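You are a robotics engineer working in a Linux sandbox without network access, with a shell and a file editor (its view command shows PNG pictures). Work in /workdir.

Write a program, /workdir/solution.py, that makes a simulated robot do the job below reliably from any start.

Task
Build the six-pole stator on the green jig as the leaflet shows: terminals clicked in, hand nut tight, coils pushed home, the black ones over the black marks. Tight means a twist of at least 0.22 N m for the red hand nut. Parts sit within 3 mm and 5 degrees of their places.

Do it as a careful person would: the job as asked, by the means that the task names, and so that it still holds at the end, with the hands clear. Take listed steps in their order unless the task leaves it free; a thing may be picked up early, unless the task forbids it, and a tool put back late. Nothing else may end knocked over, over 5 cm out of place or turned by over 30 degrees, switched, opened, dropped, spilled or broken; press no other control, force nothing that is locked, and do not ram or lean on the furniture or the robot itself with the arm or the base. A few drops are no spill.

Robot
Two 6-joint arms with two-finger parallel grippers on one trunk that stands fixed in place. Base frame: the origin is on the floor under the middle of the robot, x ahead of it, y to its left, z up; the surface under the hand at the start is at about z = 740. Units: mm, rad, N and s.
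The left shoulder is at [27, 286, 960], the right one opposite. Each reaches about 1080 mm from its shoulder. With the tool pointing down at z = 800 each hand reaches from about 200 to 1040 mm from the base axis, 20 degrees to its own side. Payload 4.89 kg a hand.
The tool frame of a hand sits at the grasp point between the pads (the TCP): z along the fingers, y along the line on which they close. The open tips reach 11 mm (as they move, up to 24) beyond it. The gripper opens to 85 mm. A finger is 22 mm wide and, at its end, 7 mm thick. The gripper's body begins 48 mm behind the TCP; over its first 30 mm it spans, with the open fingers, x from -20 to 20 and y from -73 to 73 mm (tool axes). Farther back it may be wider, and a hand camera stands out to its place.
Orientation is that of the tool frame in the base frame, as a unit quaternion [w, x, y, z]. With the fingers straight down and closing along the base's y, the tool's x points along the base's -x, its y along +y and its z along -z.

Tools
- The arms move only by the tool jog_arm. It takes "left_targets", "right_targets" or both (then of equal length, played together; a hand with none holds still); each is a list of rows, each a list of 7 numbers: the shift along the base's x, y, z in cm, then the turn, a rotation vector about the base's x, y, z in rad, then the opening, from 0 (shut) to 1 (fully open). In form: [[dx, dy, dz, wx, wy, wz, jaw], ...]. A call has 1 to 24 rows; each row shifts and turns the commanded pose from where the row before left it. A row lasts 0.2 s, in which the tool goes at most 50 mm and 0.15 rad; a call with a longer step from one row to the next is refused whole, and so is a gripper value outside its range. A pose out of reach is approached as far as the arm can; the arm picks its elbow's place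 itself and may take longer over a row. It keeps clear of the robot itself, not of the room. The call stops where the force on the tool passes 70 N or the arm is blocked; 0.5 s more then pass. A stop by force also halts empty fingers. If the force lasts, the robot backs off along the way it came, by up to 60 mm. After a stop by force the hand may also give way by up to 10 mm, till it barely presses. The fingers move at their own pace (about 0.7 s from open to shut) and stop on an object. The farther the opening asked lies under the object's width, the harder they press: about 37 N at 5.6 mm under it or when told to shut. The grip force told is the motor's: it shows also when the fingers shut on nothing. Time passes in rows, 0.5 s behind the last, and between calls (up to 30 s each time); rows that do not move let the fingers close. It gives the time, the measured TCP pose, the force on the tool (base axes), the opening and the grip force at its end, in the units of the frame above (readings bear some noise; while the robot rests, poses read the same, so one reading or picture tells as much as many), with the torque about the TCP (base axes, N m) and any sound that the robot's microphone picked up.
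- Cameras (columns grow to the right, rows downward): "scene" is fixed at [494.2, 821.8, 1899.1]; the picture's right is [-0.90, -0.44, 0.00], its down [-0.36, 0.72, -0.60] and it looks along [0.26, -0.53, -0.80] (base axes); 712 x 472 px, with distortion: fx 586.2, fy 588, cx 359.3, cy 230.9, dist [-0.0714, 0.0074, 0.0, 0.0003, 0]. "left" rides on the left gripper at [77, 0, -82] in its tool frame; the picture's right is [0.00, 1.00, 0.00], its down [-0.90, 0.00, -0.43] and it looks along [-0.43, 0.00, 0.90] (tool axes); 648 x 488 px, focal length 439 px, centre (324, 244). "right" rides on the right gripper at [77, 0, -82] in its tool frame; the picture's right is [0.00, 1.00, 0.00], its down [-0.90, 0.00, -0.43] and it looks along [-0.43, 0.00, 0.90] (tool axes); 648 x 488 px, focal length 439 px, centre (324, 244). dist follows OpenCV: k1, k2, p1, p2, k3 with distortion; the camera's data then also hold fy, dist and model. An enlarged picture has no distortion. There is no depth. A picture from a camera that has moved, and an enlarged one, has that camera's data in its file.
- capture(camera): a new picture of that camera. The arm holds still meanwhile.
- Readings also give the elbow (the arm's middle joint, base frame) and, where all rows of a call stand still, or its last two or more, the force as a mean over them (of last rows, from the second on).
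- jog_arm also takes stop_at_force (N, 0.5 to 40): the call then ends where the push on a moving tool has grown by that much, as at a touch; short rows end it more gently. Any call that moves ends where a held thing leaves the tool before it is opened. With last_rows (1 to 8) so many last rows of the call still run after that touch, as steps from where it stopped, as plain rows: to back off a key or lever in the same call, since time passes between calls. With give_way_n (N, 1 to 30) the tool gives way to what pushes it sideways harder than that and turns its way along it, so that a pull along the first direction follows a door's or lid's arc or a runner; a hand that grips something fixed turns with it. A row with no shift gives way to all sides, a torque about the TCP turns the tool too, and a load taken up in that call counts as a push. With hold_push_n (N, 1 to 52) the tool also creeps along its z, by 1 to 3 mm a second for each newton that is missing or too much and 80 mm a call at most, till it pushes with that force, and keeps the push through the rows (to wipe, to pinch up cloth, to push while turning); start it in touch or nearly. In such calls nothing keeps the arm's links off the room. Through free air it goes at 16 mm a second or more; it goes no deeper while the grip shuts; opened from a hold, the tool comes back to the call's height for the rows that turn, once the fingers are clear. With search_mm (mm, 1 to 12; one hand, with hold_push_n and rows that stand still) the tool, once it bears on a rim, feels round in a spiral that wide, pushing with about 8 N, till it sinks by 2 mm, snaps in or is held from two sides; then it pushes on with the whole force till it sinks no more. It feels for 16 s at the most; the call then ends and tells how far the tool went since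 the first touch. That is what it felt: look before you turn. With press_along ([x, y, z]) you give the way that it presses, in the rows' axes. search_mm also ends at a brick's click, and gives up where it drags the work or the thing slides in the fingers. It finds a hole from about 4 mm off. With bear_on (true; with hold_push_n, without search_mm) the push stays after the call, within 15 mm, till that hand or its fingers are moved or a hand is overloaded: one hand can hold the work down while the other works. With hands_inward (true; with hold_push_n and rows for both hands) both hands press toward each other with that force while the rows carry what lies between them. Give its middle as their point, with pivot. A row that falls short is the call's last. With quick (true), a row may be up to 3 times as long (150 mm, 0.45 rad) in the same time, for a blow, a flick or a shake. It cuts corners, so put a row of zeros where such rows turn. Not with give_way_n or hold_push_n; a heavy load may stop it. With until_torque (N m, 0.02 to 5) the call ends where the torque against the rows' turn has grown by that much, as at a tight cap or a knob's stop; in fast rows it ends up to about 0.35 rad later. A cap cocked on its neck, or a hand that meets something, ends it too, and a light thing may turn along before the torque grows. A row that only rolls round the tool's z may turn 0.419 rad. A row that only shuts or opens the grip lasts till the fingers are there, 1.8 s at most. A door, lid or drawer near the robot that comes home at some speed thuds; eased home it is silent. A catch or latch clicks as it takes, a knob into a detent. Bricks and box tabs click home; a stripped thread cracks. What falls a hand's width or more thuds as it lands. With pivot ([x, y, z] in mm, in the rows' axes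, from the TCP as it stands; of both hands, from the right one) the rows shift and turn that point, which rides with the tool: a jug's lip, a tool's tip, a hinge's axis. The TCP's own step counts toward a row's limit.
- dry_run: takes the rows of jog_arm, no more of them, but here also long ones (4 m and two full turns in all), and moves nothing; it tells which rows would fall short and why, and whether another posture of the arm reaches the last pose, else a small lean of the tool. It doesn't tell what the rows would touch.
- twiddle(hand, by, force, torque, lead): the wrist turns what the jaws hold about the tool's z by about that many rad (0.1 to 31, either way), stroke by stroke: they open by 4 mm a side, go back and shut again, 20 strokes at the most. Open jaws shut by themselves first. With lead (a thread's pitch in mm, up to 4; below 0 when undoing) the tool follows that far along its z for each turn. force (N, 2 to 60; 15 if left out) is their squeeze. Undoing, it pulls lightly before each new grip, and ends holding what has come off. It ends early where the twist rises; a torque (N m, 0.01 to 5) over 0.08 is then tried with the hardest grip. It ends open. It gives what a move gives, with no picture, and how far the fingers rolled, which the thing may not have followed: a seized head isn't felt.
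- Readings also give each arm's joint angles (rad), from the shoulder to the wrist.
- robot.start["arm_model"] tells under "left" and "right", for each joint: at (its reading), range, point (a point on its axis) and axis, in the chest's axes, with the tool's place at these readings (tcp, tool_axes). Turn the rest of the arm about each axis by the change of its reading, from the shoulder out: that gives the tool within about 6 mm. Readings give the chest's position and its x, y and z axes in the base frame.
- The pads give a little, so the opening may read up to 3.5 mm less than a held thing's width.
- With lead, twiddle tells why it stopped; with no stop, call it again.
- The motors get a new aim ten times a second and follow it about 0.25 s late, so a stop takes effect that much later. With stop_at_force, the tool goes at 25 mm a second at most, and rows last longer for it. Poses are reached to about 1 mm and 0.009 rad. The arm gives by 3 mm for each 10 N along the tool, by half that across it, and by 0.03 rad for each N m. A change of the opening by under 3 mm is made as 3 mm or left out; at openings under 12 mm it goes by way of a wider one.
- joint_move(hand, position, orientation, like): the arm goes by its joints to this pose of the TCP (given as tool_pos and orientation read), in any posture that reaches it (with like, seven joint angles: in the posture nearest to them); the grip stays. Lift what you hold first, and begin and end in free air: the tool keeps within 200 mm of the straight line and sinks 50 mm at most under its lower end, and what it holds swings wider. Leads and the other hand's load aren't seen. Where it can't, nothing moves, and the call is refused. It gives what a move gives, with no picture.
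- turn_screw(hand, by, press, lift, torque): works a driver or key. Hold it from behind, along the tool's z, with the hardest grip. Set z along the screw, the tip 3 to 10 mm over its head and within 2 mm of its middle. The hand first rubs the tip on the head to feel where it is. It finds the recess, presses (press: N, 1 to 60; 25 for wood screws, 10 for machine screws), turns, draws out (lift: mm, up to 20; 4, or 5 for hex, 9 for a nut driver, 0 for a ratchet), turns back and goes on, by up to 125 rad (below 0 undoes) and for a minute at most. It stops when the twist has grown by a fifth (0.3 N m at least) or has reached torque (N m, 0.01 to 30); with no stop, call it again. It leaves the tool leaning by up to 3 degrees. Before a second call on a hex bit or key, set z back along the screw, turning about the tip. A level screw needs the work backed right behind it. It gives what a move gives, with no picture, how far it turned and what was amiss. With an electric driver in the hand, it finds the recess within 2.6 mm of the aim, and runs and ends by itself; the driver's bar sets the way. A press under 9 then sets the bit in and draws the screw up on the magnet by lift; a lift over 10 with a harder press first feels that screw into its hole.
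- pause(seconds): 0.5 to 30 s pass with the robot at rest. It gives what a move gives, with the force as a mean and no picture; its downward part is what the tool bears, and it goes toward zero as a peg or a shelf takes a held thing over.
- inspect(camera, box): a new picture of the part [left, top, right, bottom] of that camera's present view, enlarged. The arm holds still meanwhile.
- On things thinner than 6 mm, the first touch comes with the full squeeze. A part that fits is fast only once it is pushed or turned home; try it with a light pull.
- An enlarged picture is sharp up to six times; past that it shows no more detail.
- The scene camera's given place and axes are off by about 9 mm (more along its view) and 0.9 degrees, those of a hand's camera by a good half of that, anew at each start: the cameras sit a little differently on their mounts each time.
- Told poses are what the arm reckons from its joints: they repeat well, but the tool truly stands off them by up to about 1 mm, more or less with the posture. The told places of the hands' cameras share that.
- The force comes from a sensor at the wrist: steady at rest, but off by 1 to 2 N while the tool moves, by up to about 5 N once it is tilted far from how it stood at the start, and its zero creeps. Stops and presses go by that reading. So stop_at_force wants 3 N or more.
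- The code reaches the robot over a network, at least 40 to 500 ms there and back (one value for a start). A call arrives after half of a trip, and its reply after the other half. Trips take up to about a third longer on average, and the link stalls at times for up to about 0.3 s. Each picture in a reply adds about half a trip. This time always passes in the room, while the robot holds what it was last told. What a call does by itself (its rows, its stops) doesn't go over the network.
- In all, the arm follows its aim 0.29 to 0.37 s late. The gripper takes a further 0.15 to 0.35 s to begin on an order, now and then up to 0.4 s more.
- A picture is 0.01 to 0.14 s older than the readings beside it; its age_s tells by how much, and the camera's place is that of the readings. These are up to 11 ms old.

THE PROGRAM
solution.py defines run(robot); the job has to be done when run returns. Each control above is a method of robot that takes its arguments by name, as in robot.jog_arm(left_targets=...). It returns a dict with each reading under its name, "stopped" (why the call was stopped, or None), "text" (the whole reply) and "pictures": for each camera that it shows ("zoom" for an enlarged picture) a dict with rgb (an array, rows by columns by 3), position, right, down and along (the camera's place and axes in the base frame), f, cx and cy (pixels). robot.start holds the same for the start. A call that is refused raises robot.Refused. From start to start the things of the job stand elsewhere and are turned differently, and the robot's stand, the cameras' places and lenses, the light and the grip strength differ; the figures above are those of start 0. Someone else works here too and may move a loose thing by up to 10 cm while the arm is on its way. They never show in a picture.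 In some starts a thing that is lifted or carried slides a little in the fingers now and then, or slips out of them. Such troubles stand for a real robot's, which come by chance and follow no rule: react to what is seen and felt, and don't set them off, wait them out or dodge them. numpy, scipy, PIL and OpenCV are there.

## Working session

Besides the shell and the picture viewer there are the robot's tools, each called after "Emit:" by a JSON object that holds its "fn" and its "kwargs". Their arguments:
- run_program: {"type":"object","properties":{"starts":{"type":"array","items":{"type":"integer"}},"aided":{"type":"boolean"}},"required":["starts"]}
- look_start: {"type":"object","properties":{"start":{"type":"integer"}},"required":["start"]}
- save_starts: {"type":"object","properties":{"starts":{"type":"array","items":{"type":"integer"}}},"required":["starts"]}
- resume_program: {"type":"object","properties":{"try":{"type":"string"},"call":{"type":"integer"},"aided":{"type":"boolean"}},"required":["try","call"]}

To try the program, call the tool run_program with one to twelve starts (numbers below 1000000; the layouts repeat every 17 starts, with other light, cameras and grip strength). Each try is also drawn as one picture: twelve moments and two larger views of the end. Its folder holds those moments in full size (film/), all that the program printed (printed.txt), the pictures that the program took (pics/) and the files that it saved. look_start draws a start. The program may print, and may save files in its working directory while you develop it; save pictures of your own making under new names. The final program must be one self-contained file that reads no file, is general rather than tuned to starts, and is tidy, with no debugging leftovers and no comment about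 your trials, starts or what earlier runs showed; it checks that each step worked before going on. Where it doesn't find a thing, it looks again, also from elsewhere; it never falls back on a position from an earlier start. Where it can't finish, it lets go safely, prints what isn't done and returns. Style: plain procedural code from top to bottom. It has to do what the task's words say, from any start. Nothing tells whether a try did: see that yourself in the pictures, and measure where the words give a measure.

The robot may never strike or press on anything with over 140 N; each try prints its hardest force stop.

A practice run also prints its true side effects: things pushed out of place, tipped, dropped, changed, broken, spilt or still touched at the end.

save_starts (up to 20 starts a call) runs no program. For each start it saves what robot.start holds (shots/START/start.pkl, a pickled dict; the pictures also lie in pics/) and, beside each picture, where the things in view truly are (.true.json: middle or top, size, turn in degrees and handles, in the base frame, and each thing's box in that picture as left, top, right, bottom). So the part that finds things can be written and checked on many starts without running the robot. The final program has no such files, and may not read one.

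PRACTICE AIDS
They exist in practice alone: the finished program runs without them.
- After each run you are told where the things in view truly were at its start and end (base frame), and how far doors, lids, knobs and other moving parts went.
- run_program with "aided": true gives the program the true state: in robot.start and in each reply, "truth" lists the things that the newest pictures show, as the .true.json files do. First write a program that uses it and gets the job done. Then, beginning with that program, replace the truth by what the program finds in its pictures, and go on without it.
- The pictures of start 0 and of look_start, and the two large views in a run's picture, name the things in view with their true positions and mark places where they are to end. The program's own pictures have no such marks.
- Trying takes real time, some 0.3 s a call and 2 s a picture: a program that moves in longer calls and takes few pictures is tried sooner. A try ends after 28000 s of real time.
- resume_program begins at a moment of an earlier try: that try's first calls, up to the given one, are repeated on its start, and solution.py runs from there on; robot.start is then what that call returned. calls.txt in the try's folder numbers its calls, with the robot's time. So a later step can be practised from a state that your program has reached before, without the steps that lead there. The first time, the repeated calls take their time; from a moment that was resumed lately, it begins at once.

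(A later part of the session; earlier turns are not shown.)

```bash
cd /workdir && cat src/g_plan.py
```

```text
# ----------------------------------------------------------------------------
# Choosing how to hold a part. A grip is the tool's pose in the part's frame.
# ----------------------------------------------------------------------------

def grips(uses, point, width, axes, approaches, asides, depths, cost=0.0):
    """Grips that close along the axes. Approach 0 comes from above; the tips pass the point by a depth."""
    family = []
    for axis in axes:
        for angle in approaches:
            along = turn(angle * DEG * axis) @ (-Z if abs(axis[2]) < 0.5 else -X)
            across = np.cross(axis, along)
            for aside in asides:
                for rank, depth in enumerate(depths):
                    tcp = point + aside * across + (depth - tip_reach(width - 2)) * along
                    family.append(dict(uses=uses, G=pose(tcp, np.array([across, axis, along]).T), width=width,
                                       cost=cost + abs(aside) / 8 + rank / 2))
    return family


def corner_grips(points, width, axis, up, depth, cost):
    """Slanted grips that pinch a low thing at these points with the pads' lowest corners."""
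    family = []
    angles = (10, -10, 25, -25, 40, -40, 50, -50, 58, -58, 65, -65)
    for point, side, angle in itertools.product(points, (1, -1), angles):
        along = turn(angle * DEG * axis) @ -up
        across = np.cross(side * axis, along)
        tcp = point - depth * up + 11 * np.sign(across @ up) * across - tip_reach(width - 2) * along
        family.append(dict(uses="shift", G=pose(tcp, np.array([across, side * axis, along]).T), width=width, cost=cost))
    return family


def headings(first, step):
    return [heading(a * DEG) for a in range(first, 360, step)]


def spins(step):
    return np.array([spin(a * DEG) for a in range(0, 360, step)])


ALL_ROUND, SLIGHT, SIDEWAYS = range(0, 360, 15), (0, 15, -15, 30, -30), range(45, 316, 15)
RIVET_UP = RESTS["rivet"][1][0]
COIL_GRIPS = (grips("build shift", 0 * Z, 26.9, [Y], SLIGHT, [0], [4, -2])
              + grips("shift", 0 * Z, 26.9, [Y], ALL_ROUND, [0, 8, -8, 15, -15], [2, -5], 0.5)
              + grips("shift", 0 * Z, 20.0, [X], ALL_ROUND, [0, 8, -8, 16, -16], [2, -3, -7], 0.5)
              + grips("shift", 0 * Z, 29.0, [Z], ALL_ROUND, [0, 8, -8, 15, -15], [2, -4], 1.0))
GRIPS = {
    "pack": (grips("build shift", 2.3 * Z, 64.6, headings(30, 60), [0], [0], [3.0])
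             + grips("build shift", 2.3 * Z, 64.6, headings(30, 60), [0], [0], [1.6], 2.0)
             + [grip for pole in headings(0, 60)
                for grip in corner_grips([2.3 * Z + 42 * pole], 12.0, np.cross(Z, pole), Z, 2.5, 3.0)]),
    "rivet": (grips("build shift", 22 * Z, 9.4, [Y], (*SLIGHT, 45, -45), [0, 5, -5], [3.5, 2.5])
              + grips("take", 22 * Z, 9.4, [Y], [0], [0], [3.5])
              + grips("give", 12 * Z, 5.0, [Y], (81.5, -81.5), [7, -7], [2.6, 2.0])
              + grips("shift", 9 * Z, 5.0, [Y], (81.5, -81.5), [0, 6, -6], [2.2], 1.0)
              + grips("shift", 22 * Z, 9.4, [Y], (81.5, -81.5), [0, 8, -8], [3.5], 1.0)
              + grips("shift", 12 * Z, 24.0, [Z, -Z], (0, 15, 30), [0, 7, -7], [2.0], 2.5)
              + corner_grips([6 * Z, 14 * Z], 5.0, Y, RIVET_UP, 2.0, 1.5)
              + corner_grips([22 * Z], 9.4, Y, RIVET_UP, 3.7, 1.5)),
    "plate": (grips("build shift", 3 * Z, 55.0, headings(0, 15), [0], [0], [2.2])
              + grips("shift", 3 * Z, 55.0, headings(0, 30), SLIGHT[1:], [7, -7], [1.2], 1.0)
              + corner_grips([3 * Z], 55.0, X, Z, 2.0, 2.0)),
    "terminal": (grips("build take", 15 * Z, 8.8, [Y], [0], [0], [4.0])
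                 + grips("give", -1.8 * Z, 8.8, [Y], (90, -90), [0], [3.6, 2.8])
                 + grips("shift", 12 * Z, 8.8, [Y], SIDEWAYS, [0, 8, -8, 14, -14], [3.6, 2.4])
                 + grips("shift", 9.5 * Z, 19.0, [Z, -Z], (0, 15, 30), [0, 7.5, -7.5], [3.0, 2.0], 1.5)
                 + corner_grips([7 * Z, 12 * Z, 17 * Z], 8.8, Y, X, 3.5, 1.0)
                 + corner_grips([9.5 * Z], 19.0, Z, X, 3.5, 2.0)),
    "collar": (grips("build shift", 14 * Z, 32.0, [Y], SLIGHT, [0], [4, 1])
               + grips("shift", 10 * Z, 32.0, [Y], ALL_ROUND, [0, 8, -8], [4, 1], 0.5)),
    "nut": (grips("build shift", 14 * Z, 35.4, [heading(30 * DEG)], [0], [0], [4, 1])
            + grips("shift", 14 * Z, 35.4, [heading(30 * DEG)], ALL_ROUND, [0, 5, -5], [5, 2], 0.5)
            + grips("shift", 14 * Z, 37.0, [X], ALL_ROUND, [0, 5, -5], [5, 2], 0.5)
            + grips("shift", 14 * Z, 14.0, [Z, -Z], (0, 15, 30, 45), [0, 5, -5], [-11.5], 1.5)),
    "black coil": COIL_GRIPS,
    "copper coil": COIL_GRIPS,
}

# The turns that leave a part as it was.
HALF_TURNS = np.array([np.eye(4)] + [pose(R=turn(math.pi * axis)) for axis in (X, Y, Z)])
SYMMETRIES = {"pack": spins(360), "rivet": spins(15), "plate": spins(360), "terminal": spins(15), "collar": spins(15),
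              "nut": spins(60), "black coil": HALF_TURNS, "copper coil": HALF_TURNS}

# The sides up, best first, with which a part may be set down to be gripped anew.
SET_DOWN = {"pack": [Z], "rivet": [RIVET_UP], "plate": [Z], "terminal": [X], "collar": [Z, X], "nut": [Z, Y, -Z],
            "black coil": [Z, Y, X], "copper coil": [Z, Y, X]}
HOVER = 30.0


def grips_for(kind, use):
    return sorted((grip for grip in GRIPS[kind] if use in grip["uses"]), key=lambda grip: grip["cost"])


def surroundings(part=None, care=2.0):
    """The slabs of what is fixed or built, those of the other loose parts, and how far to keep from the latter."""
    return cell["fixtures"] + slabs_of(cell["built"]), slabs_of([old for old in cell["parts"] if old is not part]), care


def room_among(around, points):
    """By how much the points keep clear of the surroundings; zero or less if they don't."""
    fixed, loose, care = around
    room = clearance(fixed, points, 6.0) - 0.5 if points[:, 2].min() > cell["table"] + 0.4 else 0.0
    return room and min(room, clearance(loose, points, 8.0) - care)


def swept(points, back):
    """The points at several places on the way back, and on the way up from there."""
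    shifts = (0.15 * back, 0.35 * back, 0.65 * back, back, back + 20 * Z, back + 45 * Z)
    return np.vstack([points + by for by in shifts])


def comes_free(points, back):
    """Whether a part with these points can be drawn back this way without catching on the work."""
    return clearance(work_slabs(), swept(points, back), 1.0) > min(-1.0, clearance(work_slabs(), points) - 0.5)


def access(kind, grip, T, around, taking):
    """An opening and a way back with which the gripper gets to and from a part at this pose, and their cost; or None.

    The way is straight up. To take a part, it may also run along the tool or level, away from the jig.
    """
    tool, width, body = T @ grip["G"], grip["width"], place(T, POINTS[kind][::4])
    outward = unit((place(T, MIDDLES[kind]) - cell["jig"][:3, 3]) * [1, 1, 0])
    backs = [HOVER * Z] + [-45 * tool[:3, 2], 35 * outward + 3 * Z] * taking
    shut_room = room_among(around, place(tool, gripper_points(width - 2)))
    for opening, narrow in ((min(FULL_OPENING, width + 13), 0.0), (width + 6, 0.7)) if shut_room > 0 else ():
        wide = place(tool, gripper_points(opening))
        for rank, back in enumerate(backs) if room_among(around, wide) > 0 else ():
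            points = np.vstack([wide, swept(wide, back)])
            room = min(shut_room, room_among(around, points))
            if (room > 0 and clearance(SHAPES[kind]["slabs"], place(inverse(T), points), 1.0) > 0.3
                    and (not taking or comes_free(body, back))):
                return dict(opening=opening, back=back, cost=max(0.0, 3 - room) / 3 + narrow + 0.3 * rank)
    return None


def suits(kind, grip):
    """Whether the fingers, as they close, meet the part at the grip's width and not before."""
    if "suits" not in grip:
        gaps = [clearance(SHAPES[kind]["slabs"], place(grip["G"], gripper_points(grip["width"] + by)), 1.0)
                for by in (1, -3)]
        grip["suits"] = gaps[0] > -0.3 and gaps[1] < 0.3
    return grip["suits"]


def tried_in_vain(tools):
    """For each of the tool's poses, how often one much like it has failed in this step."""
    places, axes = tools[..., :3, 3], tools[..., :3, 1]
    return sum((np.linalg.norm(places - T[:3, 3], axis=-1) < 6) & (np.abs(axes @ T[:3, 1]) > 0.95)
               for T in cell["failed"])


def best_hold(hand, kind, grip, poses, around, most, taking=False, bound=99.0):
    """The hand's best hold, by this grip, on a part at one of these poses, leaning under most degrees; or None."""
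    tools = poses @ grip["G"]
    tilt = np.arccos(np.clip(-tools[:, 2, 2], -1, 1)) / DEG
    stretch, roll, _ = posture(hand, tools)
    failures = tried_in_vain(tools)
    costs = tilt / 15 + np.abs(roll) / 6 + np.maximum(stretch - 0.95, 0) * 25 + 3 * failures
    possible = (tilt < most) & reachable(hand, tools, roll_limit=ROLL_LIMIT - 0.1) & (failures * taking < 3)
    best = None
    for k in np.argsort(costs):
        if costs[k] > (best["cost"] if best else bound) - 0.2:
            break
        hold = possible[k] and access(kind, grip, poses[k], around, taking)
        if hold and (best is None or hold["cost"] + costs[k] < best["cost"]):
            best = dict(hold, hand=hand, kind=kind, grip=grip, T=poses[k], cost=hold["cost"] + costs[k])
    return best


def best_move(part, use, targets, around):
    """The best pair of holds that takes the part from where it is to one of the target poses, or None."""
    kind, most, best, least = part["kind"], 50 if use == "build" else 67, None, 99.0
    for grip, hand in itertools.product(grips_for(kind, use), HANDS):
        cost = grip["cost"] + 0.4 * (hand != "left")
        if cost < least and suits(kind, grip):
            start = best_hold(hand, kind, grip, part["T"] @ SYMMETRIES[kind], around, most, True, least - cost)
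            end = start and best_hold(hand, kind, grip, targets, around, most, False, least - cost - start["cost"])
            if end and cost + start["cost"] + end["cost"] < least:
                best, least = (start, end), cost + start["cost"] + end["cost"]
    return best


def release_poses(step):
    return cell["jig"] @ step["seat"] @ pose(step["way"] * step["release"]) @ SYMMETRIES[step["kind"]]


def meeting_pose(giver, give, take):
    """Where a part is held for the handover: ahead of the robot, with both tools leaning down toward it."""
    a, b = give["G"][:3, 2], take["G"][:3, 2]
    up, leftward = -unit(a + b), unit(a - b) * (1 if giver == "right" else -1)
    return pose((cell["jig"][0, 3] - 170, 0, cell["table"] + 110), np.array([np.cross(leftward, up), leftward, up]))


def best_handover(part, targets, around):
    """Holds for one hand to pick the part up, and for the other to take it over and to seat it; or None."""
    kind, poses, options = part["kind"], part["T"] @ SYMMETRIES[part["kind"]], []
    for giver in HANDS:
        for take in grips_for(kind, "take"):
            end = best_hold(other(giver), kind, take, targets, around, 10)
            for give in grips_for(kind, "give") if end else ():
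                start = suits(kind, give) and best_hold(giver, kind, give, poses, around, 25, True)
                meeting = meeting_pose(giver, give, take)
                for turned_take in (take["G"], spin(math.pi) @ take["G"]) if start else ():
                    if reachable(giver, meeting @ give["G"]) and reachable(other(giver), meeting @ turned_take):
                        camera_below = (meeting @ turned_take)[2, 0] < 0
                        cost = give["cost"] + start["cost"] + end["cost"] + 2 * camera_below + (giver == "left")
                        options.append((cost, start, dict(T=meeting, grip=dict(take, G=turned_take)), end))
    return min(options, key=lambda option: option[0])[1:] if options else None


def free_spot(part):
    """A clear spot of the table, before the jig, that both hands reach."""
    fixed, loose, _ = surroundings(part)
    spots = [beside_jig(x, y) for x in (-150, -180, -210) for y in range(-240, 121, 30)]
    spots = [spot for spot in spots if all(reachable(hand, pose(spot + 20 * Z, DOWN), 0.93) for hand in HANDS)]
    return max(spots, key=lambda spot: clearance(fixed + loose, spot[None] + 8 * Z, 85.0) - 0.05 * abs(spot[1]))


def set_down_poses(kind, up, spot):
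    return np.concatenate([resting(kind, up, a * DEG, spot + 0.8 * Z) @ SYMMETRIES[kind] for a in range(0, 360, 30)])


def best_shift(part, around, sides):
    """Holds that set the part down at a free spot, with the first of these sides up that can be; or None."""
    kind, spot = part["kind"], free_spot(part)
    for up in sides:
        holds = best_move(part, "shift", set_down_poses(kind, up, spot), around)
        if holds:
            return holds
    return None


def pushing_pose(points, way, R, opening):
    """The pose, turned thus, that has the shut fingertips, or one of the open ones, low and just behind the points."""
    tips = gripper_points(opening)
    tips = tips[(tips[:, 2] > tip_reach(opening) - 16) & (tips[:, 1] > -20)] @ R.T
    rise = points[:, 2].min() + 2.0 - tips[:, 2].min()
    low = tips[tips[:, 2] + rise < max(points[:, 2].mean() + 2, points[:, 2].min() + 5)]
    shift = (points.mean(0) - low.mean(0)) * [1, 1, 0] + rise * Z
    return pose(shift + way * ((points @ way).min() - ((low + shift) @ way).max() - 2), R)


def pushing_turns():
    """The tool's tilt in degrees and its turn, for each way in which it may be held to push."""
    leans = [(0, toward) for toward in range(0, 90, 15)]
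    leans += itertools.product((10, 22, 35, 47, 55, 63, 69), range(0, 360, 30))
    return [(tilt, turn(toward * DEG * Z) @ turn(tilt * DEG * Y) @ DOWN @ turn(roll * DEG * Z))
            for tilt, toward in leans for roll in range(0, 360, 90)]


def handiness(points, walls):
    """How good a place this is for a part with these points: in the open, and within easy reach."""
    stretch = min(posture(hand, pose(points.mean(0) + 20 * Z, DOWN))[0] for hand in HANDS)
    return clearance(walls, swept(points, HOVER * Z), 25.0) / 4 - 60 * max(0.0, stretch - 0.95)


def pushes(part, way, around):
    """Each push this way that has room and would move the part; those that bring it to a handy place cost least."""
    points = place(part["T"], BODIES[part["kind"]])
    walls = [piece for piece in around[0] if top_of(piece) > points[:, 2].min() + 3]
    touch, outward = min(-1.0, clearance(walls, points) - 0.5), np.cross(way, Z)
    outward *= np.sign(outward @ (points.mean(0) - cell["jig"][:3, 3]))
    lengths = list(itertools.takewhile(lambda d: clearance(walls, points + way * (d - 2) + Z, 1.0) > touch,
                                       range(0, 45, 4)))
    gains = {length: handiness(points + way * (length - 2), walls) for length in lengths}
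    for (tilt, R), opening in itertools.product(pushing_turns(), (0.0, FULL_OPENING)) if len(lengths) > 3 else ():
        behind = pushing_pose(points, way, R, opening)
        for T in (behind, shifted(behind, 4 * outward), shifted(behind, 8 * outward)):
            body = place(T, gripper_points(opening))
            length = max(itertools.takewhile(lambda d: room_among(around, body + d * way) > 0.3, lengths), default=0)
            if length >= 12:
                met = hidden(finger_slabs(shifted(T, length * way), opening), points, points.mean(0) + 1e4 * way).mean()
                cost = tilt / 15 + opening / 100 - gains[length] - length / 20 - 5 * met + 3 * tried_in_vain(T)
                if met > 0.2:
                    yield dict(T=T, push=length * way, opening=opening, back=-45 * T[:3, 2], cost=cost)


def best_nudge(part):
    """How to push a part that can't be gripped where it lies; or None."""
    around = surroundings(part, 0.0)
    options = [push for way in headings(0, 15) for push in pushes(part, way, around)]
    for push in sorted(options, key=lambda push: push["cost"]):
        T, back = push["T"], push["back"]
        hands = [hand for hand in HANDS if reachable(hand, np.array([T, shifted(T, push["push"])])).all()]
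        body = place(T, gripper_points(push["opening"]))
        if (hands and all(room_among(around, swept(body + by, back)) > 0 for by in (0, push["push"]))
                and clearance(slabs_of([part]), np.vstack([body, swept(body, back)]), 1.0) > 0.3):
            return dict(push, hand=hands[0])
    return None


def plan(part, step):
    """What to do with the part ("build", "shift" or "nudge") and how; or None twice."""
    targets = release_poses(step)
    for around in (surroundings(part), surroundings(part, -3.0)):
        holds = best_move(part, "build", targets, around) or best_handover(part, targets, around)
        if holds:
            return "build", holds
        holds = best_shift(part, around, SET_DOWN[part["kind"]])
        if holds:
            return "shift", holds
    push = best_nudge(part)
    return push and "nudge", push
```

```bash
cd /workdir && cat src/h_handle.py
```

```text
# ----------------------------------------------------------------------------
# Picking up, handing over and setting down. A hold names a hand, a kind of part
# and its pose T, the grip, and the opening and the way back that this needs.
# ----------------------------------------------------------------------------

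def holding(hold):
    width = hold["grip"]["width"]
    return arms[hold["hand"]]["hold"] is not None and width - 5.5 < opening_of(hold["hand"]) < width + 3


def grasp(hold):
    arms[hold["hand"]]["hold"] = hold
    set_opening(hold["hand"], hold["grip"]["width"] - 10)
    return holding(hold)


def release(hand, opening):
    arms[hand]["hold"] = None
    set_opening(hand, opening)


def feel_to(hand, waypoints, force=5.0, step=1.5):
    """Moves slowly until it feels this force. Returns how far it stays short of the last waypoint."""
    way = unit((waypoints[-1] - (waypoints[-2] if len(waypoints) > 1 else arms[hand]["aim"]))[:3, 3])
    jog(hand, waypoints, step=step, stop_at_force=force)
    return (waypoints[-1] - tool_pose(hand))[:3, 3] @ way


def last_look(hand, kind, T):
    """The part's pose as the hand sees it from close by, unless the work hides it; None if it has gone."""
    view = look(hand, place(T, MIDDLES[kind]), SIZES[kind] + 6)
    sync(hand)
    if in_sight(dict(kind=kind, T=T), eye_of(view)) < 0.5:
        return T
    T, share = best_of(fit([view], SHAPES[kind], T, (2, 2, 0.3, 0.003, 0.003, 0.05), reach, cover_slabs())
                       for reach in ((0.9, 0.6, 0.4, 0.3), (2.0, 1.2, 0.7, 0.4, 0.3)))
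    return T if share > 0.5 else None


def let_go(hold):
    release(hold["hand"], hold["opening"])
    move_by(hold["hand"], hold["back"])
    sync(hold["hand"])


def lift(hold):
    """Grips what lies between the fingers and lifts it. Lets go of it, where it was, if that fails."""
    hand, start = hold["hand"], arms[hold["hand"]]["aim"]
    if grasp(hold) and feel_to(hand, [shifted(start, hold["back"])], 15.0, 5.0) < 5 and holding(hold):
        return True
    if arms[hand]["hold"] and gap(start, arms[hand]["aim"])[0] > 1:
        feel_to(hand, [start], step=2.0)
    let_go(hold)
    return False


def pick_up(part, hold):
    """Comes down on the part, grips and lifts it. Returns whether the hand holds it."""
    hand, G, back = hold["hand"], hold["grip"]["G"], hold["back"]
    T = shifted(hold["T"], 0.5 * part["rise"] * Z)
    forget(part)
    cell["lead"] = middle_of(part)
    cell["failed"].append(T @ G)
    T = last_look(hand, part["kind"], T) if travel(hand, shifted(T @ G, back), hold["opening"]) else None
    if T is None:
        return False
    short = feel_to(hand, [shifted(T @ G, 0.75 * back), T @ G], step=2.0)
    if short > 2.5:
        let_go(hold)
        return False
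    if cell["reply"]["stopped"]:
        move_by(hand, 0.8 * unit(back))
    if not lift(hold):
        return False
    cell.update(lead=None, failed=cell["failed"][:-1])
    return True


def nudge(part, push):
    """Pushes a part, which can't be gripped where it lies, with the fingertips."""
    hand, T, back = push["hand"], push["T"], push["back"]
    forget(part)
    cell["lead"] = middle_of(part) + push["push"]
    cell["failed"].append(T)
    if travel(hand, shifted(T, back), push["opening"]):
        if feel_to(hand, [T], 4.0, 2.0) < 4:
            feel_to(hand, [shifted(arms[hand]["aim"], push["push"] + 0.5 * Z)], 10.0, 2.0)
        feel_to(hand, [shifted(arms[hand]["aim"], back)], 15.0, 5.0)


def held_pose(view, kind, G):
    """Where the view shows the part in the fingers, and how well; it may have slid, swung or spun between the pads.

    One view tells little of the depth, so a pose counts less the more it is turned, or lies across the pads, from the
    expected one.
    """
    def fitted(start, reach):
        spread = (2.0, 0.4, 1.5, 0.02, 0.08, 0.03)
        P, share = fit([view], SHAPES[kind], start, spread, reach, work_slabs(), view["tool"][:3, :3])
        across = (inverse(view["tool"]) @ P @ inverse(T) @ pads)[0, 3]
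        return P, share - 0.012 * max(0.0, abs(across) - 2) - 0.12 * gap(P, T)[1]

    T, fine = view["tool"] @ inverse(G), (0.9, 0.6, 0.4, 0.3)
    pads = view["tool"] @ pose((0, 0, tip_reach(opening_of(view["hand"])) - 3))
    best = best_of(fitted(T, reach) for reach in (fine, (2.0, 1.2, *fine[1:])))
    if kind == "plate" and best[1] < 0.85:
        best = best_of([best] + [fitted(T @ spin(a * DEG), (1.6, *fine)) for a in range(-33, 34, 6)])
    for enough, span, slides, swings in ((0.88, 3, range(-6, 4), [0]), (0.85, 12, range(0, 16), [0]),
                                         (0.8, 12, range(0, 14, 2), range(-50, 51, 4))):
        if best[1] < enough:
            guesses = [pads @ pose((0, 0, z), turn(a * DEG * Y)) @ inverse(pads) @ T for a in swings for z in slides]
            results = seek(view, SHAPES[kind], guesses, span, min(0.45, SIZES[kind] / 25), work_slabs(), pads[:3, 2])
            rival = best_of(fitted(P, fine) for _, P in results[:6])
            best = rival if rival[1] > best[1] + 0.06 else best
    return best


def true_grip(hold):
    """Looks at the part in the fingers. Returns the grip as it is, or None if the part doesn't show there."""
    hand, kind, G = hold["hand"], hold["kind"], hold["grip"]["G"]
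    view = look(hand, place(tool_pose(hand) @ inverse(G), MIDDLES[kind]), SIZES[kind] + 8)
    T, share = held_pose(view, kind, G)
    return inverse(T) @ view["tool"] if share > 0.5 else None


def set_down(hold):
    """Carries the part to the hold's pose on the table and lets it go, unless it is lost on the way."""
    hand, G = hold["hand"], hold["grip"]["G"]
    if not travel(hand, shifted(hold["T"] @ G, HOVER * Z)) or not arms[hand]["hold"]:
        return
    seen = true_grip(hold)
    T = hold["T"] @ G
    if seen is not None and gap(seen, G)[1] < 0.3 and reachable(hand, hold["T"] @ seen):
        T = hold["T"] @ seen
    sync(hand)
    feel_to(hand, [shifted(T, (HOVER - 8) * Z), shifted(T, (-1.0 if seen is not None else -8.0) * Z)], 4.0, 2.0)
    if arms[hand]["hold"]:
        let_go(hold)
        cell["parts"].append(dict(kind=hold["kind"], T=hold["T"], share=1.01))


def free_hand(hand):
    """Sets down what the hand holds: on a side on which it rests or else as it hangs in the upright hand."""
    kind, grip, spot = arms[hand]["hold"]["kind"], arms[hand]["hold"]["grip"], free_spot(None)
    for up in SET_DOWN[kind] + [Z]:
        end = best_hold(hand, kind, grip, set_down_poses(kind, up, spot), surroundings(None, -3.0), 67)
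        if end:
            set_down(end)
        if not arms[hand]["hold"]:
            return
    if travel(hand, pose(spot + 100 * Z, DOWN)):
        feel_to(hand, [pose(spot + 15 * Z, DOWN)], 4.0, 2.5)
        release(hand, opening_of(hand) + 13)
        move_by(hand, HOVER * Z)
        cell["lead"] = spot


def free_hands():
    for hand in HANDS:
        if arms[hand]["hold"]:
            free_hand(hand)


def hand_over(give, meeting, take):
    """Passes the part from one hand to the other. Returns whether the other has it."""
    giver, taker, kind = give["hand"], take["hand"], give["kind"]
    T, G = meeting["T"], meeting["grip"]["G"]
    arrived = travel(giver, T @ give["grip"]["G"])
    held = true_grip(give) if arrived and holding(give) else None
    if held is None:
        return False
    T = tool_pose(giver) @ inverse(held)
    if not travel(taker, T @ G @ pose((0, 0, -60)), take["grip"]["width"] + 12) or not holding(give):
        return False
    fingers = finger_slabs(tool_pose(giver), opening_of(giver))
    for distance in (24, 10):
        jog(taker, [T @ G @ pose((0, 0, -distance))], step=10.0, rest=2)
        view = look(taker, place(T, MIDDLES[kind]), 18)
        guesses = [P for _, P in seek(view, SHAPES[kind], [T], 4, 0.3, fingers, T[:3, 2])]
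        T, share = best_of(fit([view], SHAPES[kind], P, (1.5, 1.5, 1.5, 0.02, 0.02, 0.02), cover=fingers)
                           for P in guesses + [T])
        sync(taker)
    taken = share > 0.5 and holding(give) and feel_to(taker, [T @ G @ pose((0, 0, -6)), T @ G]) < 2.0
    taken = taken and grasp(take)
    if taken:
        release(giver, give["grip"]["width"] + 10)
        move_by(giver, -50 * tool_pose(giver)[:3, 2])
    else:
        release(taker, take["grip"]["width"] + 12)
        move_by(taker, -60 * tool_pose(taker)[:3, 2])
    return taken
```

```bash
cd /workdir && cat src/i_build.py
```

```text
# ----------------------------------------------------------------------------
# Building. A step gives a part's seat in the jig's frame, the way in the seat's
# frame from which it comes, and at what distances it is let go and first meets
# the work.
# ----------------------------------------------------------------------------

NUT_TORQUE, NUT_LEAD = 0.3, 1.25

# The spots about the aim at which a terminal's pin feels for its hole.
DABS = [radius * way for radius, step in ((0, 180), (1.3, 60), (0, 360), (2.5, 30)) for way in headings(0, step)]

# For pressing a part down on its seat: the fingers' opening and the force.
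PRESSES = {"pack": (62.0, 10.0), "rivet": (0.0, 12.0), "plate": (38.0, 10.0), "terminal": (0.0, 30.0),
           "collar": (14.0, 10.0)}


def steps():
    def step(kind, seat, release, entry, way=Z):
        return dict(kind=kind, seat=seat, release=release, entry=entry, way=way)

    def coil(kind, angle):
        return step(kind, spin(angle * DEG) @ pose((38, 0, STACK_TOP / 2)), 7.0, 25.0, X)

    return ([step("pack", pose(k * PACK_HEIGHT * Z), 2.0, MANDREL_TOP - k * PACK_HEIGHT) for k in range(3)]
            + [step("rivet", pose(hole + (STACK_TOP - 20) * Z), 9.0, 20.0) for hole in RIVET_HOLES]
            + [step("plate", pose(STACK_TOP * Z), 0.0, MANDREL_TOP - STACK_TOP)]
            + [step("terminal", pose(hole + (PLATE_TOP - 5) * Z), 0.0, 5.0) for hole in TERMINAL_HOLES]
            + [step("collar", pose(PLATE_TOP * Z), 6.0, STUD_TOP - PLATE_TOP),
               step("nut", pose(COLLAR_TOP * Z), STUD_TOP - COLLAR_TOP - 2, STUD_TOP - COLLAR_TOP)]
            + [coil("black coil", angle) for angle in (0, 180)]
            + [coil("copper coil", angle) for angle in (60, 120, 240, 300)])


def seat_in(view, step, cover):
    """The step's seat as this view shows the work that is to take the part."""
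    taker = {"rivet": "pack", "terminal": "plate", "black coil": "pack", "copper coil": "pack"}.get(step["kind"])
    base = [part for part in cell["built"] if part["kind"] == taker][-1:]
    shape, T = (SHAPES[taker], base[0]["T"]) if base else (JIG, cell["jig"])
    cover = cover + slabs_of([part for part in cell["built"] if not base or part is not base[0]])
    cover += jig_slabs() if base else []
    spread = (1.0, 1.0, 0.5, 0.002, 0.002, 0.02 if base else 0.005)
    found, share = fit([view], shape, T, spread, (1.6, 1.0, 0.6, 0.4, 0.3), cover)
    return (found @ inverse(T) if share > 0.4 else np.eye(4)) @ cell["jig"] @ step["seat"]


def line_up(step, hold):
    """Brings the part just before its seat, by looking at both. Returns the tool's pose for the seated part."""
    hand, kind = hold["hand"], step["kind"]
    variant = pose(-step["way"] * step["release"]) @ inverse(cell["jig"] @ step["seat"]) @ hold["T"]
    before = pose(step["way"] * (step["entry"] + 4.0))
    seat, G = cell["jig"] @ step["seat"], hold["grip"]["G"]
    arrived = travel(hand, lifted(seat @ before @ variant @ G))
    G = true_grip(hold) if arrived and holding(hold) else None
    if G is None:
        return None
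    sync(hand)
    for attempt in range(4):
        target = seat @ before @ variant @ G
        if not reachable(hand, target, 0.995):
            return None
        rise = max(0.0, arms[hand]["aim"][2, 3] - target[2, 3]) if attempt == 0 else 0.0
        if feel_to(hand, [shifted(target, rise * Z), target], 6.0, 5.0) > 3.0 or not holding(hold):
            return None
        view = look(hand, place(seat, MIDDLES[kind] + step["way"] * step["entry"] * 0.7), max(SIZES[kind] + 12, 34))
        T, share = held_pose(view, kind, G)
        if share < 0.45:
            return None
        G = inverse(T) @ view["tool"]
        seat = seat_in(view, step, slabs_of([dict(kind=kind, T=T)]))
        sync(hand)
        miss = inverse(seat @ before @ variant) @ T
        aside = np.linalg.norm(np.cross(miss[:3, 3], variant[:3, :3].T @ step["way"]))
        if aside < 1.2 and gap(miss, np.eye(4))[1] < 2.5 * DEG:
            break
    return seat @ variant @ G


def way_of(step):
    return (cell["jig"] @ step["seat"])[:3, :3] @ step["way"]


def click_in(hold, seated):
    """Dabs a terminal's pin about the aim until it sinks into its hole, then pushes hard. Returns whether it is in."""
    hand, touches = hold["hand"], []
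    for spot in DABS:
        T = seated @ pose(spot)
        touches.append(feel_to(hand, [shifted(T, 7 * Z), T], 3.0, 0.6))
        if not holding(hold):
            break
        if touches[-1] < max(2.0, np.median(touches) - 2.5):
            return feel_to(hand, [shifted(T, -9 * Z)], 26.0, 1.2) > 1.5
        move_by(hand, 3.5 * Z)
    return False


def push_on(step, hold, seated):
    """Moves the held part on to where it can be let go; a tight coil firmly. Returns whether it got there."""
    hand, kind, way = hold["hand"], step["kind"], way_of(step)
    beyond, force = {"plate": (2.0, 6.0), "nut": (4.0, 4.0)}.get(kind, (0.0, 8.0))
    goal = shifted(seated, way * (step["release"] - beyond))
    short = feel_to(hand, [shifted(seated, way * (step["entry"] + 1.0)), goal], force, 1.2) - beyond
    if "coil" in kind and 1.5 <= short < 15.0 and holding(hold):
        short = feel_to(hand, [shifted(goal, -2 * way)], 34.0, 1.2) - 8.0
    return short < (2.5 if kind == "nut" else 1.5)


def slide_in(step, hold):
    """Lines the held part up and slides it on, anew if it catches. Returns whether it got there, still held."""
    for _ in range(3):
        seated = line_up(step, hold)
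        if seated is None:
            return False
        there = click_in(hold, seated) if step["kind"] == "terminal" else push_on(step, hold, seated)
        if there or not holding(hold):
            return holding(hold)
        jog(hold["hand"], [shifted(seated, way_of(step) * (step["entry"] + 4.0))], step=4.0)
    return False


def seated_gap(hand, step):
    """How far the part is short of its seat and how askew, as the hand's camera sees it; None if it doesn't show."""
    kind, nominal = step["kind"], cell["jig"] @ step["seat"]
    view = look(hand, place(nominal, MIDDLES[kind]), max(SIZES[kind] + 12, 34))
    seat = seat_in(view, step, slabs_of([dict(kind=kind, T=nominal)]))
    cover = slabs_of([part for part in cell["built"] if not np.allclose(part["T"], nominal)]) + jig_slabs()
    turns = spins(360) if kind != "nut" else [spin(a * DEG) for a in range(0, 60, 4)]
    guesses = [seat @ pose(step["way"] * d) @ S for d in np.arange(0, step["entry"], 1.5) for S in turns]
    spread = (*(0.3 + 1.2 * step["way"]), 0.02, 0.02, 0.03)
    results = seek(view, SHAPES[kind], guesses, 0.3, 0.4, cover)[:3]
    T, share = best_of(fit([view], SHAPES[kind], T, spread, (1.0, 0.6, 0.4, 0.3), cover, seat[:3, :3])
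                       for T in guesses[:1] + [T for _, T in results])
    short = (T - seat)[:3, 3] @ way_of(step)
    askew = math.acos(min(1.0, (T[:3, :3] @ step["way"]) @ (seat[:3, :3] @ step["way"])))
    return (short, askew) if share > 0.66 and short > -2.0 else None


def look_at_seat(hand, step):
    """Like seated_gap, from where this hand is, if one is given, and then from other sides until the part shows."""
    part = dict(kind=step["kind"], T=cell["jig"] @ step["seat"])
    seen = hand and seated_gap(hand, step)
    for hand, lean, swing in (("left", 0.1, 0.0), ("right", 0.1, 0.0), ("left", 0.4, 1.5), ("left", 0.4, -1.5)):
        T = None if seen else viewing_pose(hand, middle_of(part), 210, 0.0, lean, swing)
        if T is not None and travel(hand, T, FULL_OPENING):
            seen = seated_gap(hand, step)
    return seen


def twist(hand, sense):
    """Turns the nut on (1) or off (-1) until the turning ends by itself. Returns why it did, or ""."""
    arms[hand]["hold"] = None
    torque = NUT_TORQUE if sense > 0 else 1.0
    for _ in range(5):
        take_in(cell["robot"].twiddle(hand=hand, by=31 * sense, lead=NUT_LEAD * sense, torque=torque))
        sync(hand)
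        arms[hand]["opening"] = opening_of(hand)
        if cell["reply"]["stopped"]:
            break
    return cell["reply"]["stopped"] or ""


def screw_on(step, hold):
    """Runs the nut down the stud and makes it tight. If it doesn't end up so, takes it off again and returns False."""
    tight = "torque asked" in twist(hold["hand"], 1)
    seen = tight and seated_gap(hold["hand"], step)
    if tight and (not seen or seen[0] < 2.0):
        return True
    twist(hold["hand"], -1)
    if lift(hold):
        cell["lead"] = None
    return False


def take_stance(stances, opening, back):
    """Takes a hand to this far back from the roomiest of these poses at the work. Returns both, or None twice."""
    def worth(option):
        room = clearance(surroundings()[0], place(option[1], gripper_points(opening)), 3.0)
        return room - 0.3 * abs(posture(*option)[1]) + (option[0] == "left")

    options = [(hand, T) for hand in HANDS for T in stances if reachable(hand, T) and reachable(hand, shifted(T, back))]
    hand, T = max(options, key=worth, default=(None, None))
    return (hand, T) if hand and travel(hand, shifted(T, back), opening) else (None, None)


def square_stack():
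    """Pinches a pole of the loose stack, so that the packs lie flush when the nut clamps them."""
    stances = [cell["jig"] @ S @ pose((42, 0, tip_reach(11) - 2), DOWN) @ R for S in spins(60) for R in spins(180)]
    hand, T = take_stance(stances, 23.0, HOVER * Z)
    if hand:
        if feel_to(hand, [T], step=2.0) < 2.0:
            set_opening(hand, 4.0)
            set_opening(hand, 23.0)
        move_by(hand, HOVER * Z)
        sync(hand)


def press_home(step, short, harder=0.0):
    """Pushes a coil along its pole, fingers astride the pole, or another part down. Returns the hand or None."""
    kind, seat, way = step["kind"], cell["jig"] @ step["seat"], way_of(step)
    if "coil" in kind:
        opening, force, stances = 16.0, 32.0, [pose((21, 0, tip_reach(16) - 4), DOWN) @ S for S in spins(180)]
    else:
        opening, force = PRESSES[kind]
        above = pose((0, 0, POINTS[kind][:, 2].max() + tip_reach(opening)), DOWN)
        stances = [spin(a * DEG) @ above for a in range(30, 390, 60 if kind == "pack" else 30)]
    hand, T = take_stance([seat @ G for G in stances], opening, way * (short + 6))
    if hand:
        feel_to(hand, [shifted(T, -way * (force + harder) * 0.5)], force + harder, 1.2)
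        jog(hand, [shifted(T, way * 4)], step=1.5)
        move_by(hand, (HOVER + 10) * Z)
        sync(hand)
    return hand


def finish(step, hand, home=True):
    """Looks whether the part sits, and presses it if it doesn't, or isn't known to be home. Returns whether it sits."""
    kind = step["kind"]
    for pressed in range(3):
        seen = look_at_seat(hand, step)
        if not seen:
            return False
        short, askew = seen
        home = cell["snapped"] or pressed == 2 if kind == "terminal" else home or pressed
        lenient = pressed == 2 or kind in ("rivet", "nut")
        if home and short < (2.3 if lenient else 1.2) and askew < (4.5 if lenient else 2.5) * DEG:
            return True
        hand = pressed < 2 and kind != "nut" and press_home(step, max(short, 1.0 if home else 3.0), 8.0 * pressed)
        if not hand:
            return False


def seat_part(step, hold):
    """Brings the held part into its seat and makes it fast. Returns whether it sits."""
    hand, kind = hold["hand"], step["kind"]
    if not slide_in(step, hold):
        if arms[hand]["hold"]:
            cell["failed"].append(hold["T"] @ hold["grip"]["G"])
            return False
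        fell_in = kind != "nut" and math.dist(cell["lead"][:2], (cell["jig"] @ step["seat"])[:2, 3]) < 35
        return fell_in and finish(step, None, "coil" not in kind)
    cell["lead"] = cell["jig"][:3, 3]
    if kind == "nut" and not screw_on(step, hold):
        return False
    let_go(hold)
    if "coil" in kind:
        hand = press_home(step, step["release"] + 6) or hand
    return finish(step, hand)


def try_step(step):
    """Finds a part for the step and builds it in, or moves it to where that can be done.

    Returns whether it sits, or None if there is no such part to be found.
    """
    part = find_part(step["kind"])
    if part is None:
        return None
    use, how = plan(part, step)
    if use is None:
        part["share"] = 0.6
    elif use == "nudge":
        nudge(part, how)
    elif pick_up(part, how[0]):
        if use == "build":
            return (len(how) == 2 or hand_over(*how)) and seat_part(step, how[-1])
        set_down(how[1])
    return False


def do_step(step):
    """Tries the step anew after any mishap, as long as a part is to be found. Returns whether the part sits."""
    cell.update(record=views_of_work(), failed=[], snapped=False)
    for _ in range(14):
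        try:
            done = try_step(step)
        except cell["robot"].Refused:
            done = False
        free_hands()
        if done:
            T = cell["jig"] @ step["seat"]
            cell["built"].append(dict(kind=step["kind"], T=T, step=step, snapped=cell["snapped"]))
            cell["lead"] = None
        if done or done is None:
            return bool(done)
    return False


def undo_step(sides):
    """Takes the last part off the work and sets it down with one of these sides up. Returns whether it is off."""
    part = dict(cell["built"].pop(), rise=0.0)
    cell["failed"] = []
    for _ in range(3):
        holds = best_shift(part, surroundings(), sides)
        if holds and pick_up(part, holds[0]):
            set_down(holds[1])
            free_hands()
            return True
        if not look_at_seat(None, part["step"]):
            return True
    cell["built"].append(part)
    return False


def build():
    """Does the steps in their order, as far as it gets, and then checks the coils, which sit loosely, once more.

    The plate looks the same from both sides. If the first terminal won't click, the plate is upside down: it is
    taken off again and stood on its edge, leaning so that it comes to lie on its other face.
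    """
    to_do, turn_overs = steps(), 0
    while len(cell["built"]) < len(to_do):
        step = to_do[len(cell["built"])]
        if step["kind"] == "nut":
            square_stack()
        if not do_step(step):
            return
        upside_down = step["kind"] == "terminal" and not cell["snapped"] and cell["built"][-2]["kind"] == "plate"
        if upside_down and turn_overs < 3 and undo_step(SET_DOWN["terminal"]):
            undo_step([unit([0, side, -0.45]) for side in (1, -1)])
            turn_overs += 1
    for coil in [part for part in cell["built"] if "coil" in part["kind"]]:
        if not finish(coil["step"], None):
            cell["built"] = [part for part in cell["built"] if part is not coil]
            do_step(coil["step"])


def left_over():
    """What isn't done, in words."""
    missing = collections.Counter(step["kind"] for step in steps())
    missing -= collections.Counter(part["kind"] for part in cell["built"])
    return ([f"{count} x {kind} not fitted" for kind, count in missing.items()]
            + ["a terminal not clicked in" for part in cell["built"]
               if part["kind"] == "terminal" and not part["snapped"]])


def run(robot):
    set_up(robot)
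    try:
        if locate_jig():
            survey()
            build()
        else:
            print("The jig wasn't found.")
    except robot.Refused as refusal:
        print(f"A call was refused: {refusal}")
        free_hands()
    for hand in HANDS:
        park(hand)
    print("Not done: " + "; ".join(left_over()) if left_over() else "The stator is built.")
```

```bash
cd /workdir && cat src/b_parts.py; grep -n "^def " src/a_geom.py
```

```text
# ----------------------------------------------------------------------------
# The parts, the jig and the gripper. In the jig's frame the origin lies on the
# seat of the first pack, the black marks along x and the key along -y.
# ----------------------------------------------------------------------------

PACK_HEIGHT, PLATE_HEIGHT, COLLAR_HEIGHT, NUT_HEIGHT = 4.6, 6.0, 20.0, 21.0
STACK_TOP = 3 * PACK_HEIGHT
PLATE_TOP = STACK_TOP + PLATE_HEIGHT
COLLAR_TOP = PLATE_TOP + COLLAR_HEIGHT
JIG_HEIGHT, JIG_BASE, MANDREL_TOP, STUD_TOP = 40.0, -28.0, 19.7, 53.6
PEDESTAL_HEIGHT = 14.0
RIVET_HOLES = [21.2 * heading(a * DEG) for a in (90, 210, 330)]
TERMINAL_HOLES = [21.3 * heading(a * DEG) for a in (30, 150, 270)]


def keyed_bore():
    a = np.linspace(-80 * DEG, 260 * DEG, 46)
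    return np.vstack([13.9 * np.c_[np.cos(a), np.sin(a)], [[-2.45, -16.7], [2.45, -16.7]]])


def rounded(half_width, half_height, radius):
    return np.array([[sx * (half_width - radius) + radius * math.cos(a),
                      sy * (half_height - radius) + radius * math.sin(a)]
                     for k, (sx, sy) in enumerate([(1, 1), (-1, 1), (-1, -1), (1, -1)])
                     for a in (np.linspace(0, 90, 5) + 90 * k) * DEG])


def sixfold(sector):
    return np.vstack([turned(sector, k * 60 * DEG) for k in range(6)])


def pack_shape():
    pole = [[28, -6], [50.5, -6], [53, -4.5], [53, 4.5], [50.5, 6], [28, 6], [28, 16.17]]
    return prism(sixfold(pole), 0, PACK_HEIGHT, [keyed_bore()] + [circle(3.0, at) for at in RIVET_HOLES])


def plate_shape():
    holes = [keyed_bore()] + [circle(5.2, at) for at in RIVET_HOLES] + [circle(2.0, at) for at in TERMINAL_HOLES]
    return prism(circle(27.5), 0, PLATE_HEIGHT, holes, 0.7)


def nut_shape(radius=18.5, flute_at=21.4, flute=6.4):
    lobe = 30 * DEG - math.acos((radius ** 2 + flute_at ** 2 - flute ** 2) / (2 * radius * flute_at))
    half = math.acos((flute ** 2 + flute_at ** 2 - radius ** 2) / (2 * flute * flute_at))
    sector = [radius * heading(a) for a in np.linspace(-lobe, lobe, 5)]
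    sector += [flute_at * heading(30 * DEG) - flute * heading(30 * DEG + a) for a in np.linspace(half, -half, 9)[1:-1]]
    return joined(prism(sixfold(np.array(sector)[:, :2]), 7, NUT_HEIGHT, [circle(4.35)], 0.7),
                  prism(circle(10.0), 0, 7, [circle(3.6)], 0.7))


def coil_shape():
    """The window runs along x; the flanges' long sides stand along z."""
    flange, winding, window = rounded(13.45, 14.5, 2.0), rounded(12.4, 13.6, 4.7), [rectangle(-7.35, 7.35, -8.45, 8.45)]
    core = dict(edges=skin([(winding, -8.4), (winding, 8.4)], (1, -1), 0.7), slabs=[slab(winding, -8.4, 8.4)])
    return moved(joined(prism(flange, -10, -8.4, window, 0.7), prism(flange, 8.4, 10, window, 0.7), core),
                 pose(R=np.array([Y, Z, X]).T))


def jig_shape():
    marks = [marking(side * outline, JIG_BASE + 0.3) for side in (1, -1)
             for outline in (rectangle(43.77, 71.58, -12.12, 12.12), rectangle(46.7, 68.66, -8.4, 8.4))]
    holes = [marking(circle(3.2, at), 0) for at in RIVET_HOLES]
    base = bulk(rectangle(-75, 75, -75, 75), -JIG_HEIGHT, JIG_BASE)
    return joined(base, *marks, *holes, lathe([(26.87, JIG_BASE + 0.3), (26.87, 0)]),
                  lathe([(13.6, 0), (13.6, 16.95), (11.2, MANDREL_TOP)]), prism(rectangle(-2, 2, -16.2, -13), 0, 15.4),
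                  lathe([(3.95, MANDREL_TOP), (3.95, 51.6), (3.0, STUD_TOP)]))


def leaflet_shape():
    """The origin lies on the table under the middle of the leaflet's foot; it leans toward x."""
    prints = [rectangle(86.5, 155.5, 10, 78.5), np.array([[-15.5, 11], [8.5, 65], [-59.5, 84], [-87.5, 29.5]])]
    sheet = joined(*[marking(outline, 0, 3.0) for outline in prints + [rectangle(-210, 210, 0, 297)]])
    sheet["slabs"] = [slab(rectangle(-210, 210, 0, 297), -150, -0.5)]
    return moved(sheet, pose((0, 0, 5), turn(-90 * DEG * Z) @ turn(60 * DEG * X)))


def rack_shape():
    screws = [bulk(circle(5, (x, y)), 5, 7.5) for x in (-20, 20) for y in (-41, 41)]
    return joined(prism(rectangle(-28, 28, -49, 49), 0, 5), prism(rectangle(-11, 11, -49, 49), 5, 12.5), *screws,
                  *[marking(circle(2.6, (0, y)), 12.5) for y in (-36, 0, 36)])


JIG, LEAFLET, RACK = jig_shape(), leaflet_shape(), rack_shape()
PEDESTAL = lathe([(22, 0), (22, PEDESTAL_HEIGHT), (12, PEDESTAL_HEIGHT), (12, 19), (5, 19), (5, 22)])
WALL = bulk(rectangle(0, 100, -700, 700), 0, 800)
MARKS = [slab(side * rectangle(44, 71, -12, 12), JIG_BASE, JIG_BASE + 0.2) for side in (1, -1)]
KEYWAY = marking(keyed_bore()[[-3, -2, -1, 0]], 0, 0.3)
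SHAPES = {
    "pack": pack_shape(),
    "rivet": lathe([(1.35, 0), (2.5, 3), (2.5, 20), (4.7, 20), (4.7, 23.4), (4.1, 24)], 0.4),
    "plate": plate_shape(),
    "terminal": lathe([(0.8, 0), (1.76, 1.8), (1.76, 5), (4.4, 5), (4.4, 14),
                       (3, 14), (3, 17), (4.4, 17), (4.4, 19)], 0.4),
    "collar": prism(circle(16.0), 0, COLLAR_HEIGHT, [circle(4.75)], 0.7),
    "nut": nut_shape(),
    "black coil": coil_shape(),
    "copper coil": coil_shape(),
}

# How each part can lie: its direction that points up, and the turn after which it looks the same.
COIL_RESTS = [(Z, 180), (Y, 180), (X, 180)]
RESTS = {
    "pack": [(Z, 60)],
    "rivet": [(Z, 0), (unit([1, 0, 0.15]), 360), (-Z, 0)],
    "plate": [(Z, 120)],
    "terminal": [(X, 360), (-Z, 0)],
    "collar": [(Z, 0), (X, 180)],
    "nut": [(Z, 60), (-Z, 60), (Y, 360)],
    "black coil": COIL_RESTS,
    "copper coil": COIL_RESTS,
}
POINTS = {kind: shape["edges"][:, :3].copy() for kind, shape in SHAPES.items()}
MIDDLES = {kind: (points.min(0) + points.max(0)) / 2 for kind, points in POINTS.items()}
SIZES = {kind: np.linalg.norm(points - MIDDLES[kind], axis=1).max() for kind, points in POINTS.items()}
SPACINGS = {kind: (len(body_points(shape["slabs"], 1.0)) / 600) ** (1 / 3) for kind, shape in SHAPES.items()}
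BODIES = {kind: body_points(shape["slabs"], SPACINGS[kind]) for kind, shape in SHAPES.items()}


def resting(kind, up, yaw=0.0, at=(0, 0, 0)):
    """The pose of a part that lies with this side up, its middle over a point of a level surface."""
    T = spin(yaw) @ pose(R=turn_between(up, Z))
    return shifted(T, at - np.r_[place(T, MIDDLES[kind])[:2], (POINTS[kind] @ T[2, :3]).min()])


def block(x0, x1, y0, y1, z0, z1, spacing):
    """A box as a slab and as points on its faces."""
    axes = [np.linspace(a, b, math.ceil((b - a) / spacing) + 1) for a, b in ((x0, x1), (y0, y1), (z0, z1))]
    points = np.stack(np.meshgrid(*axes), -1).reshape(-1, 3)
    on_face = np.any(np.isclose(points, (x0, y0, z0)) | np.isclose(points, (x1, y1, z1)), axis=1)
    return slab(rectangle(x0, x1, y0, y1), z0, z1), points[on_face]


FINGER = [block(-11, 11, 0, 7, -37.5, 0, 2.8), block(-7.5, 7.5, 7, 14, -42, -5, 3.5),
          block(-14, 14, 0, 27, -58, -38, 5), block(-20, 20, 0, 45, -90, -58, 7)]
HAND = [block(-20, 20, -60, 60, -78, -48, 7), block(-45, 45, -45, 45, -240, -78, 12),
        block(45, 98, -18, 18, -115, -68, 7)]


def tip_reach(opening):
    """How far the fingertips lie beyond the TCP at this opening."""
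    return math.sqrt(57.15 ** 2 - (opening / 2 - 5.9) ** 2) - 32.9


def finger_frames(opening):
    return [spin(a) @ pose((0, opening / 2, tip_reach(opening))) for a in (0, math.pi)]


def finger_slabs(T, opening):
    slabs = [piece for piece, _ in FINGER]
    return [piece for frame in finger_frames(opening) for piece in moved_slabs(slabs, T @ frame)]


@functools.lru_cache(maxsize=256)
def gripper_points(opening):
    """Points on the fingers, the hand and its camera, in the tool's frame."""
    return np.vstack([place(frame, points) for frame in finger_frames(opening) for _, points in FINGER]
                     + [points for _, points in HAND])
28:def dot(a, b):
32:def unit(v):
37:def turn(vector):
41:def turn_of(R):
45:def turn_between(a, b):
53:def pose(p=(0, 0, 0), R=None):
61:def spin(angle):
65:def inverse(T):
69:def place(T, points):
73:def shifted(T, by):
77:def gap(A, B):
82:def heading(angle):
95:def circle(radius, at=(0, 0)):
100:def rectangle(x0, x1, y0, y1):
104:def turned(outline, angle):
108:def edge_points(a, b, side1, side2, spacing=1.0):
118:def skin(rings, ends=(-1, 1), spacing=1.0):
130:def slab(outline, z0, z1, holes=()):
142:def moved_slabs(slabs, T):
147:def prism(outline, z0, z1, holes=(), spacing=1.0):
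153:def lathe(profile, spacing=1.0):
160:def bulk(outline, z0, z1):
165:def marking(outline, z, spacing=1.0):
172:def moved(shape, T):
178:def joined(*shapes):
182:def outline_distance(piece, x, y):
190:def body_points(slabs, spacing):
201:def clearance(slabs, points, enough=20.0):
219:def share_inside(slabs, points):
228:def hidden(slabs, points, eye, margin=0.0):
```

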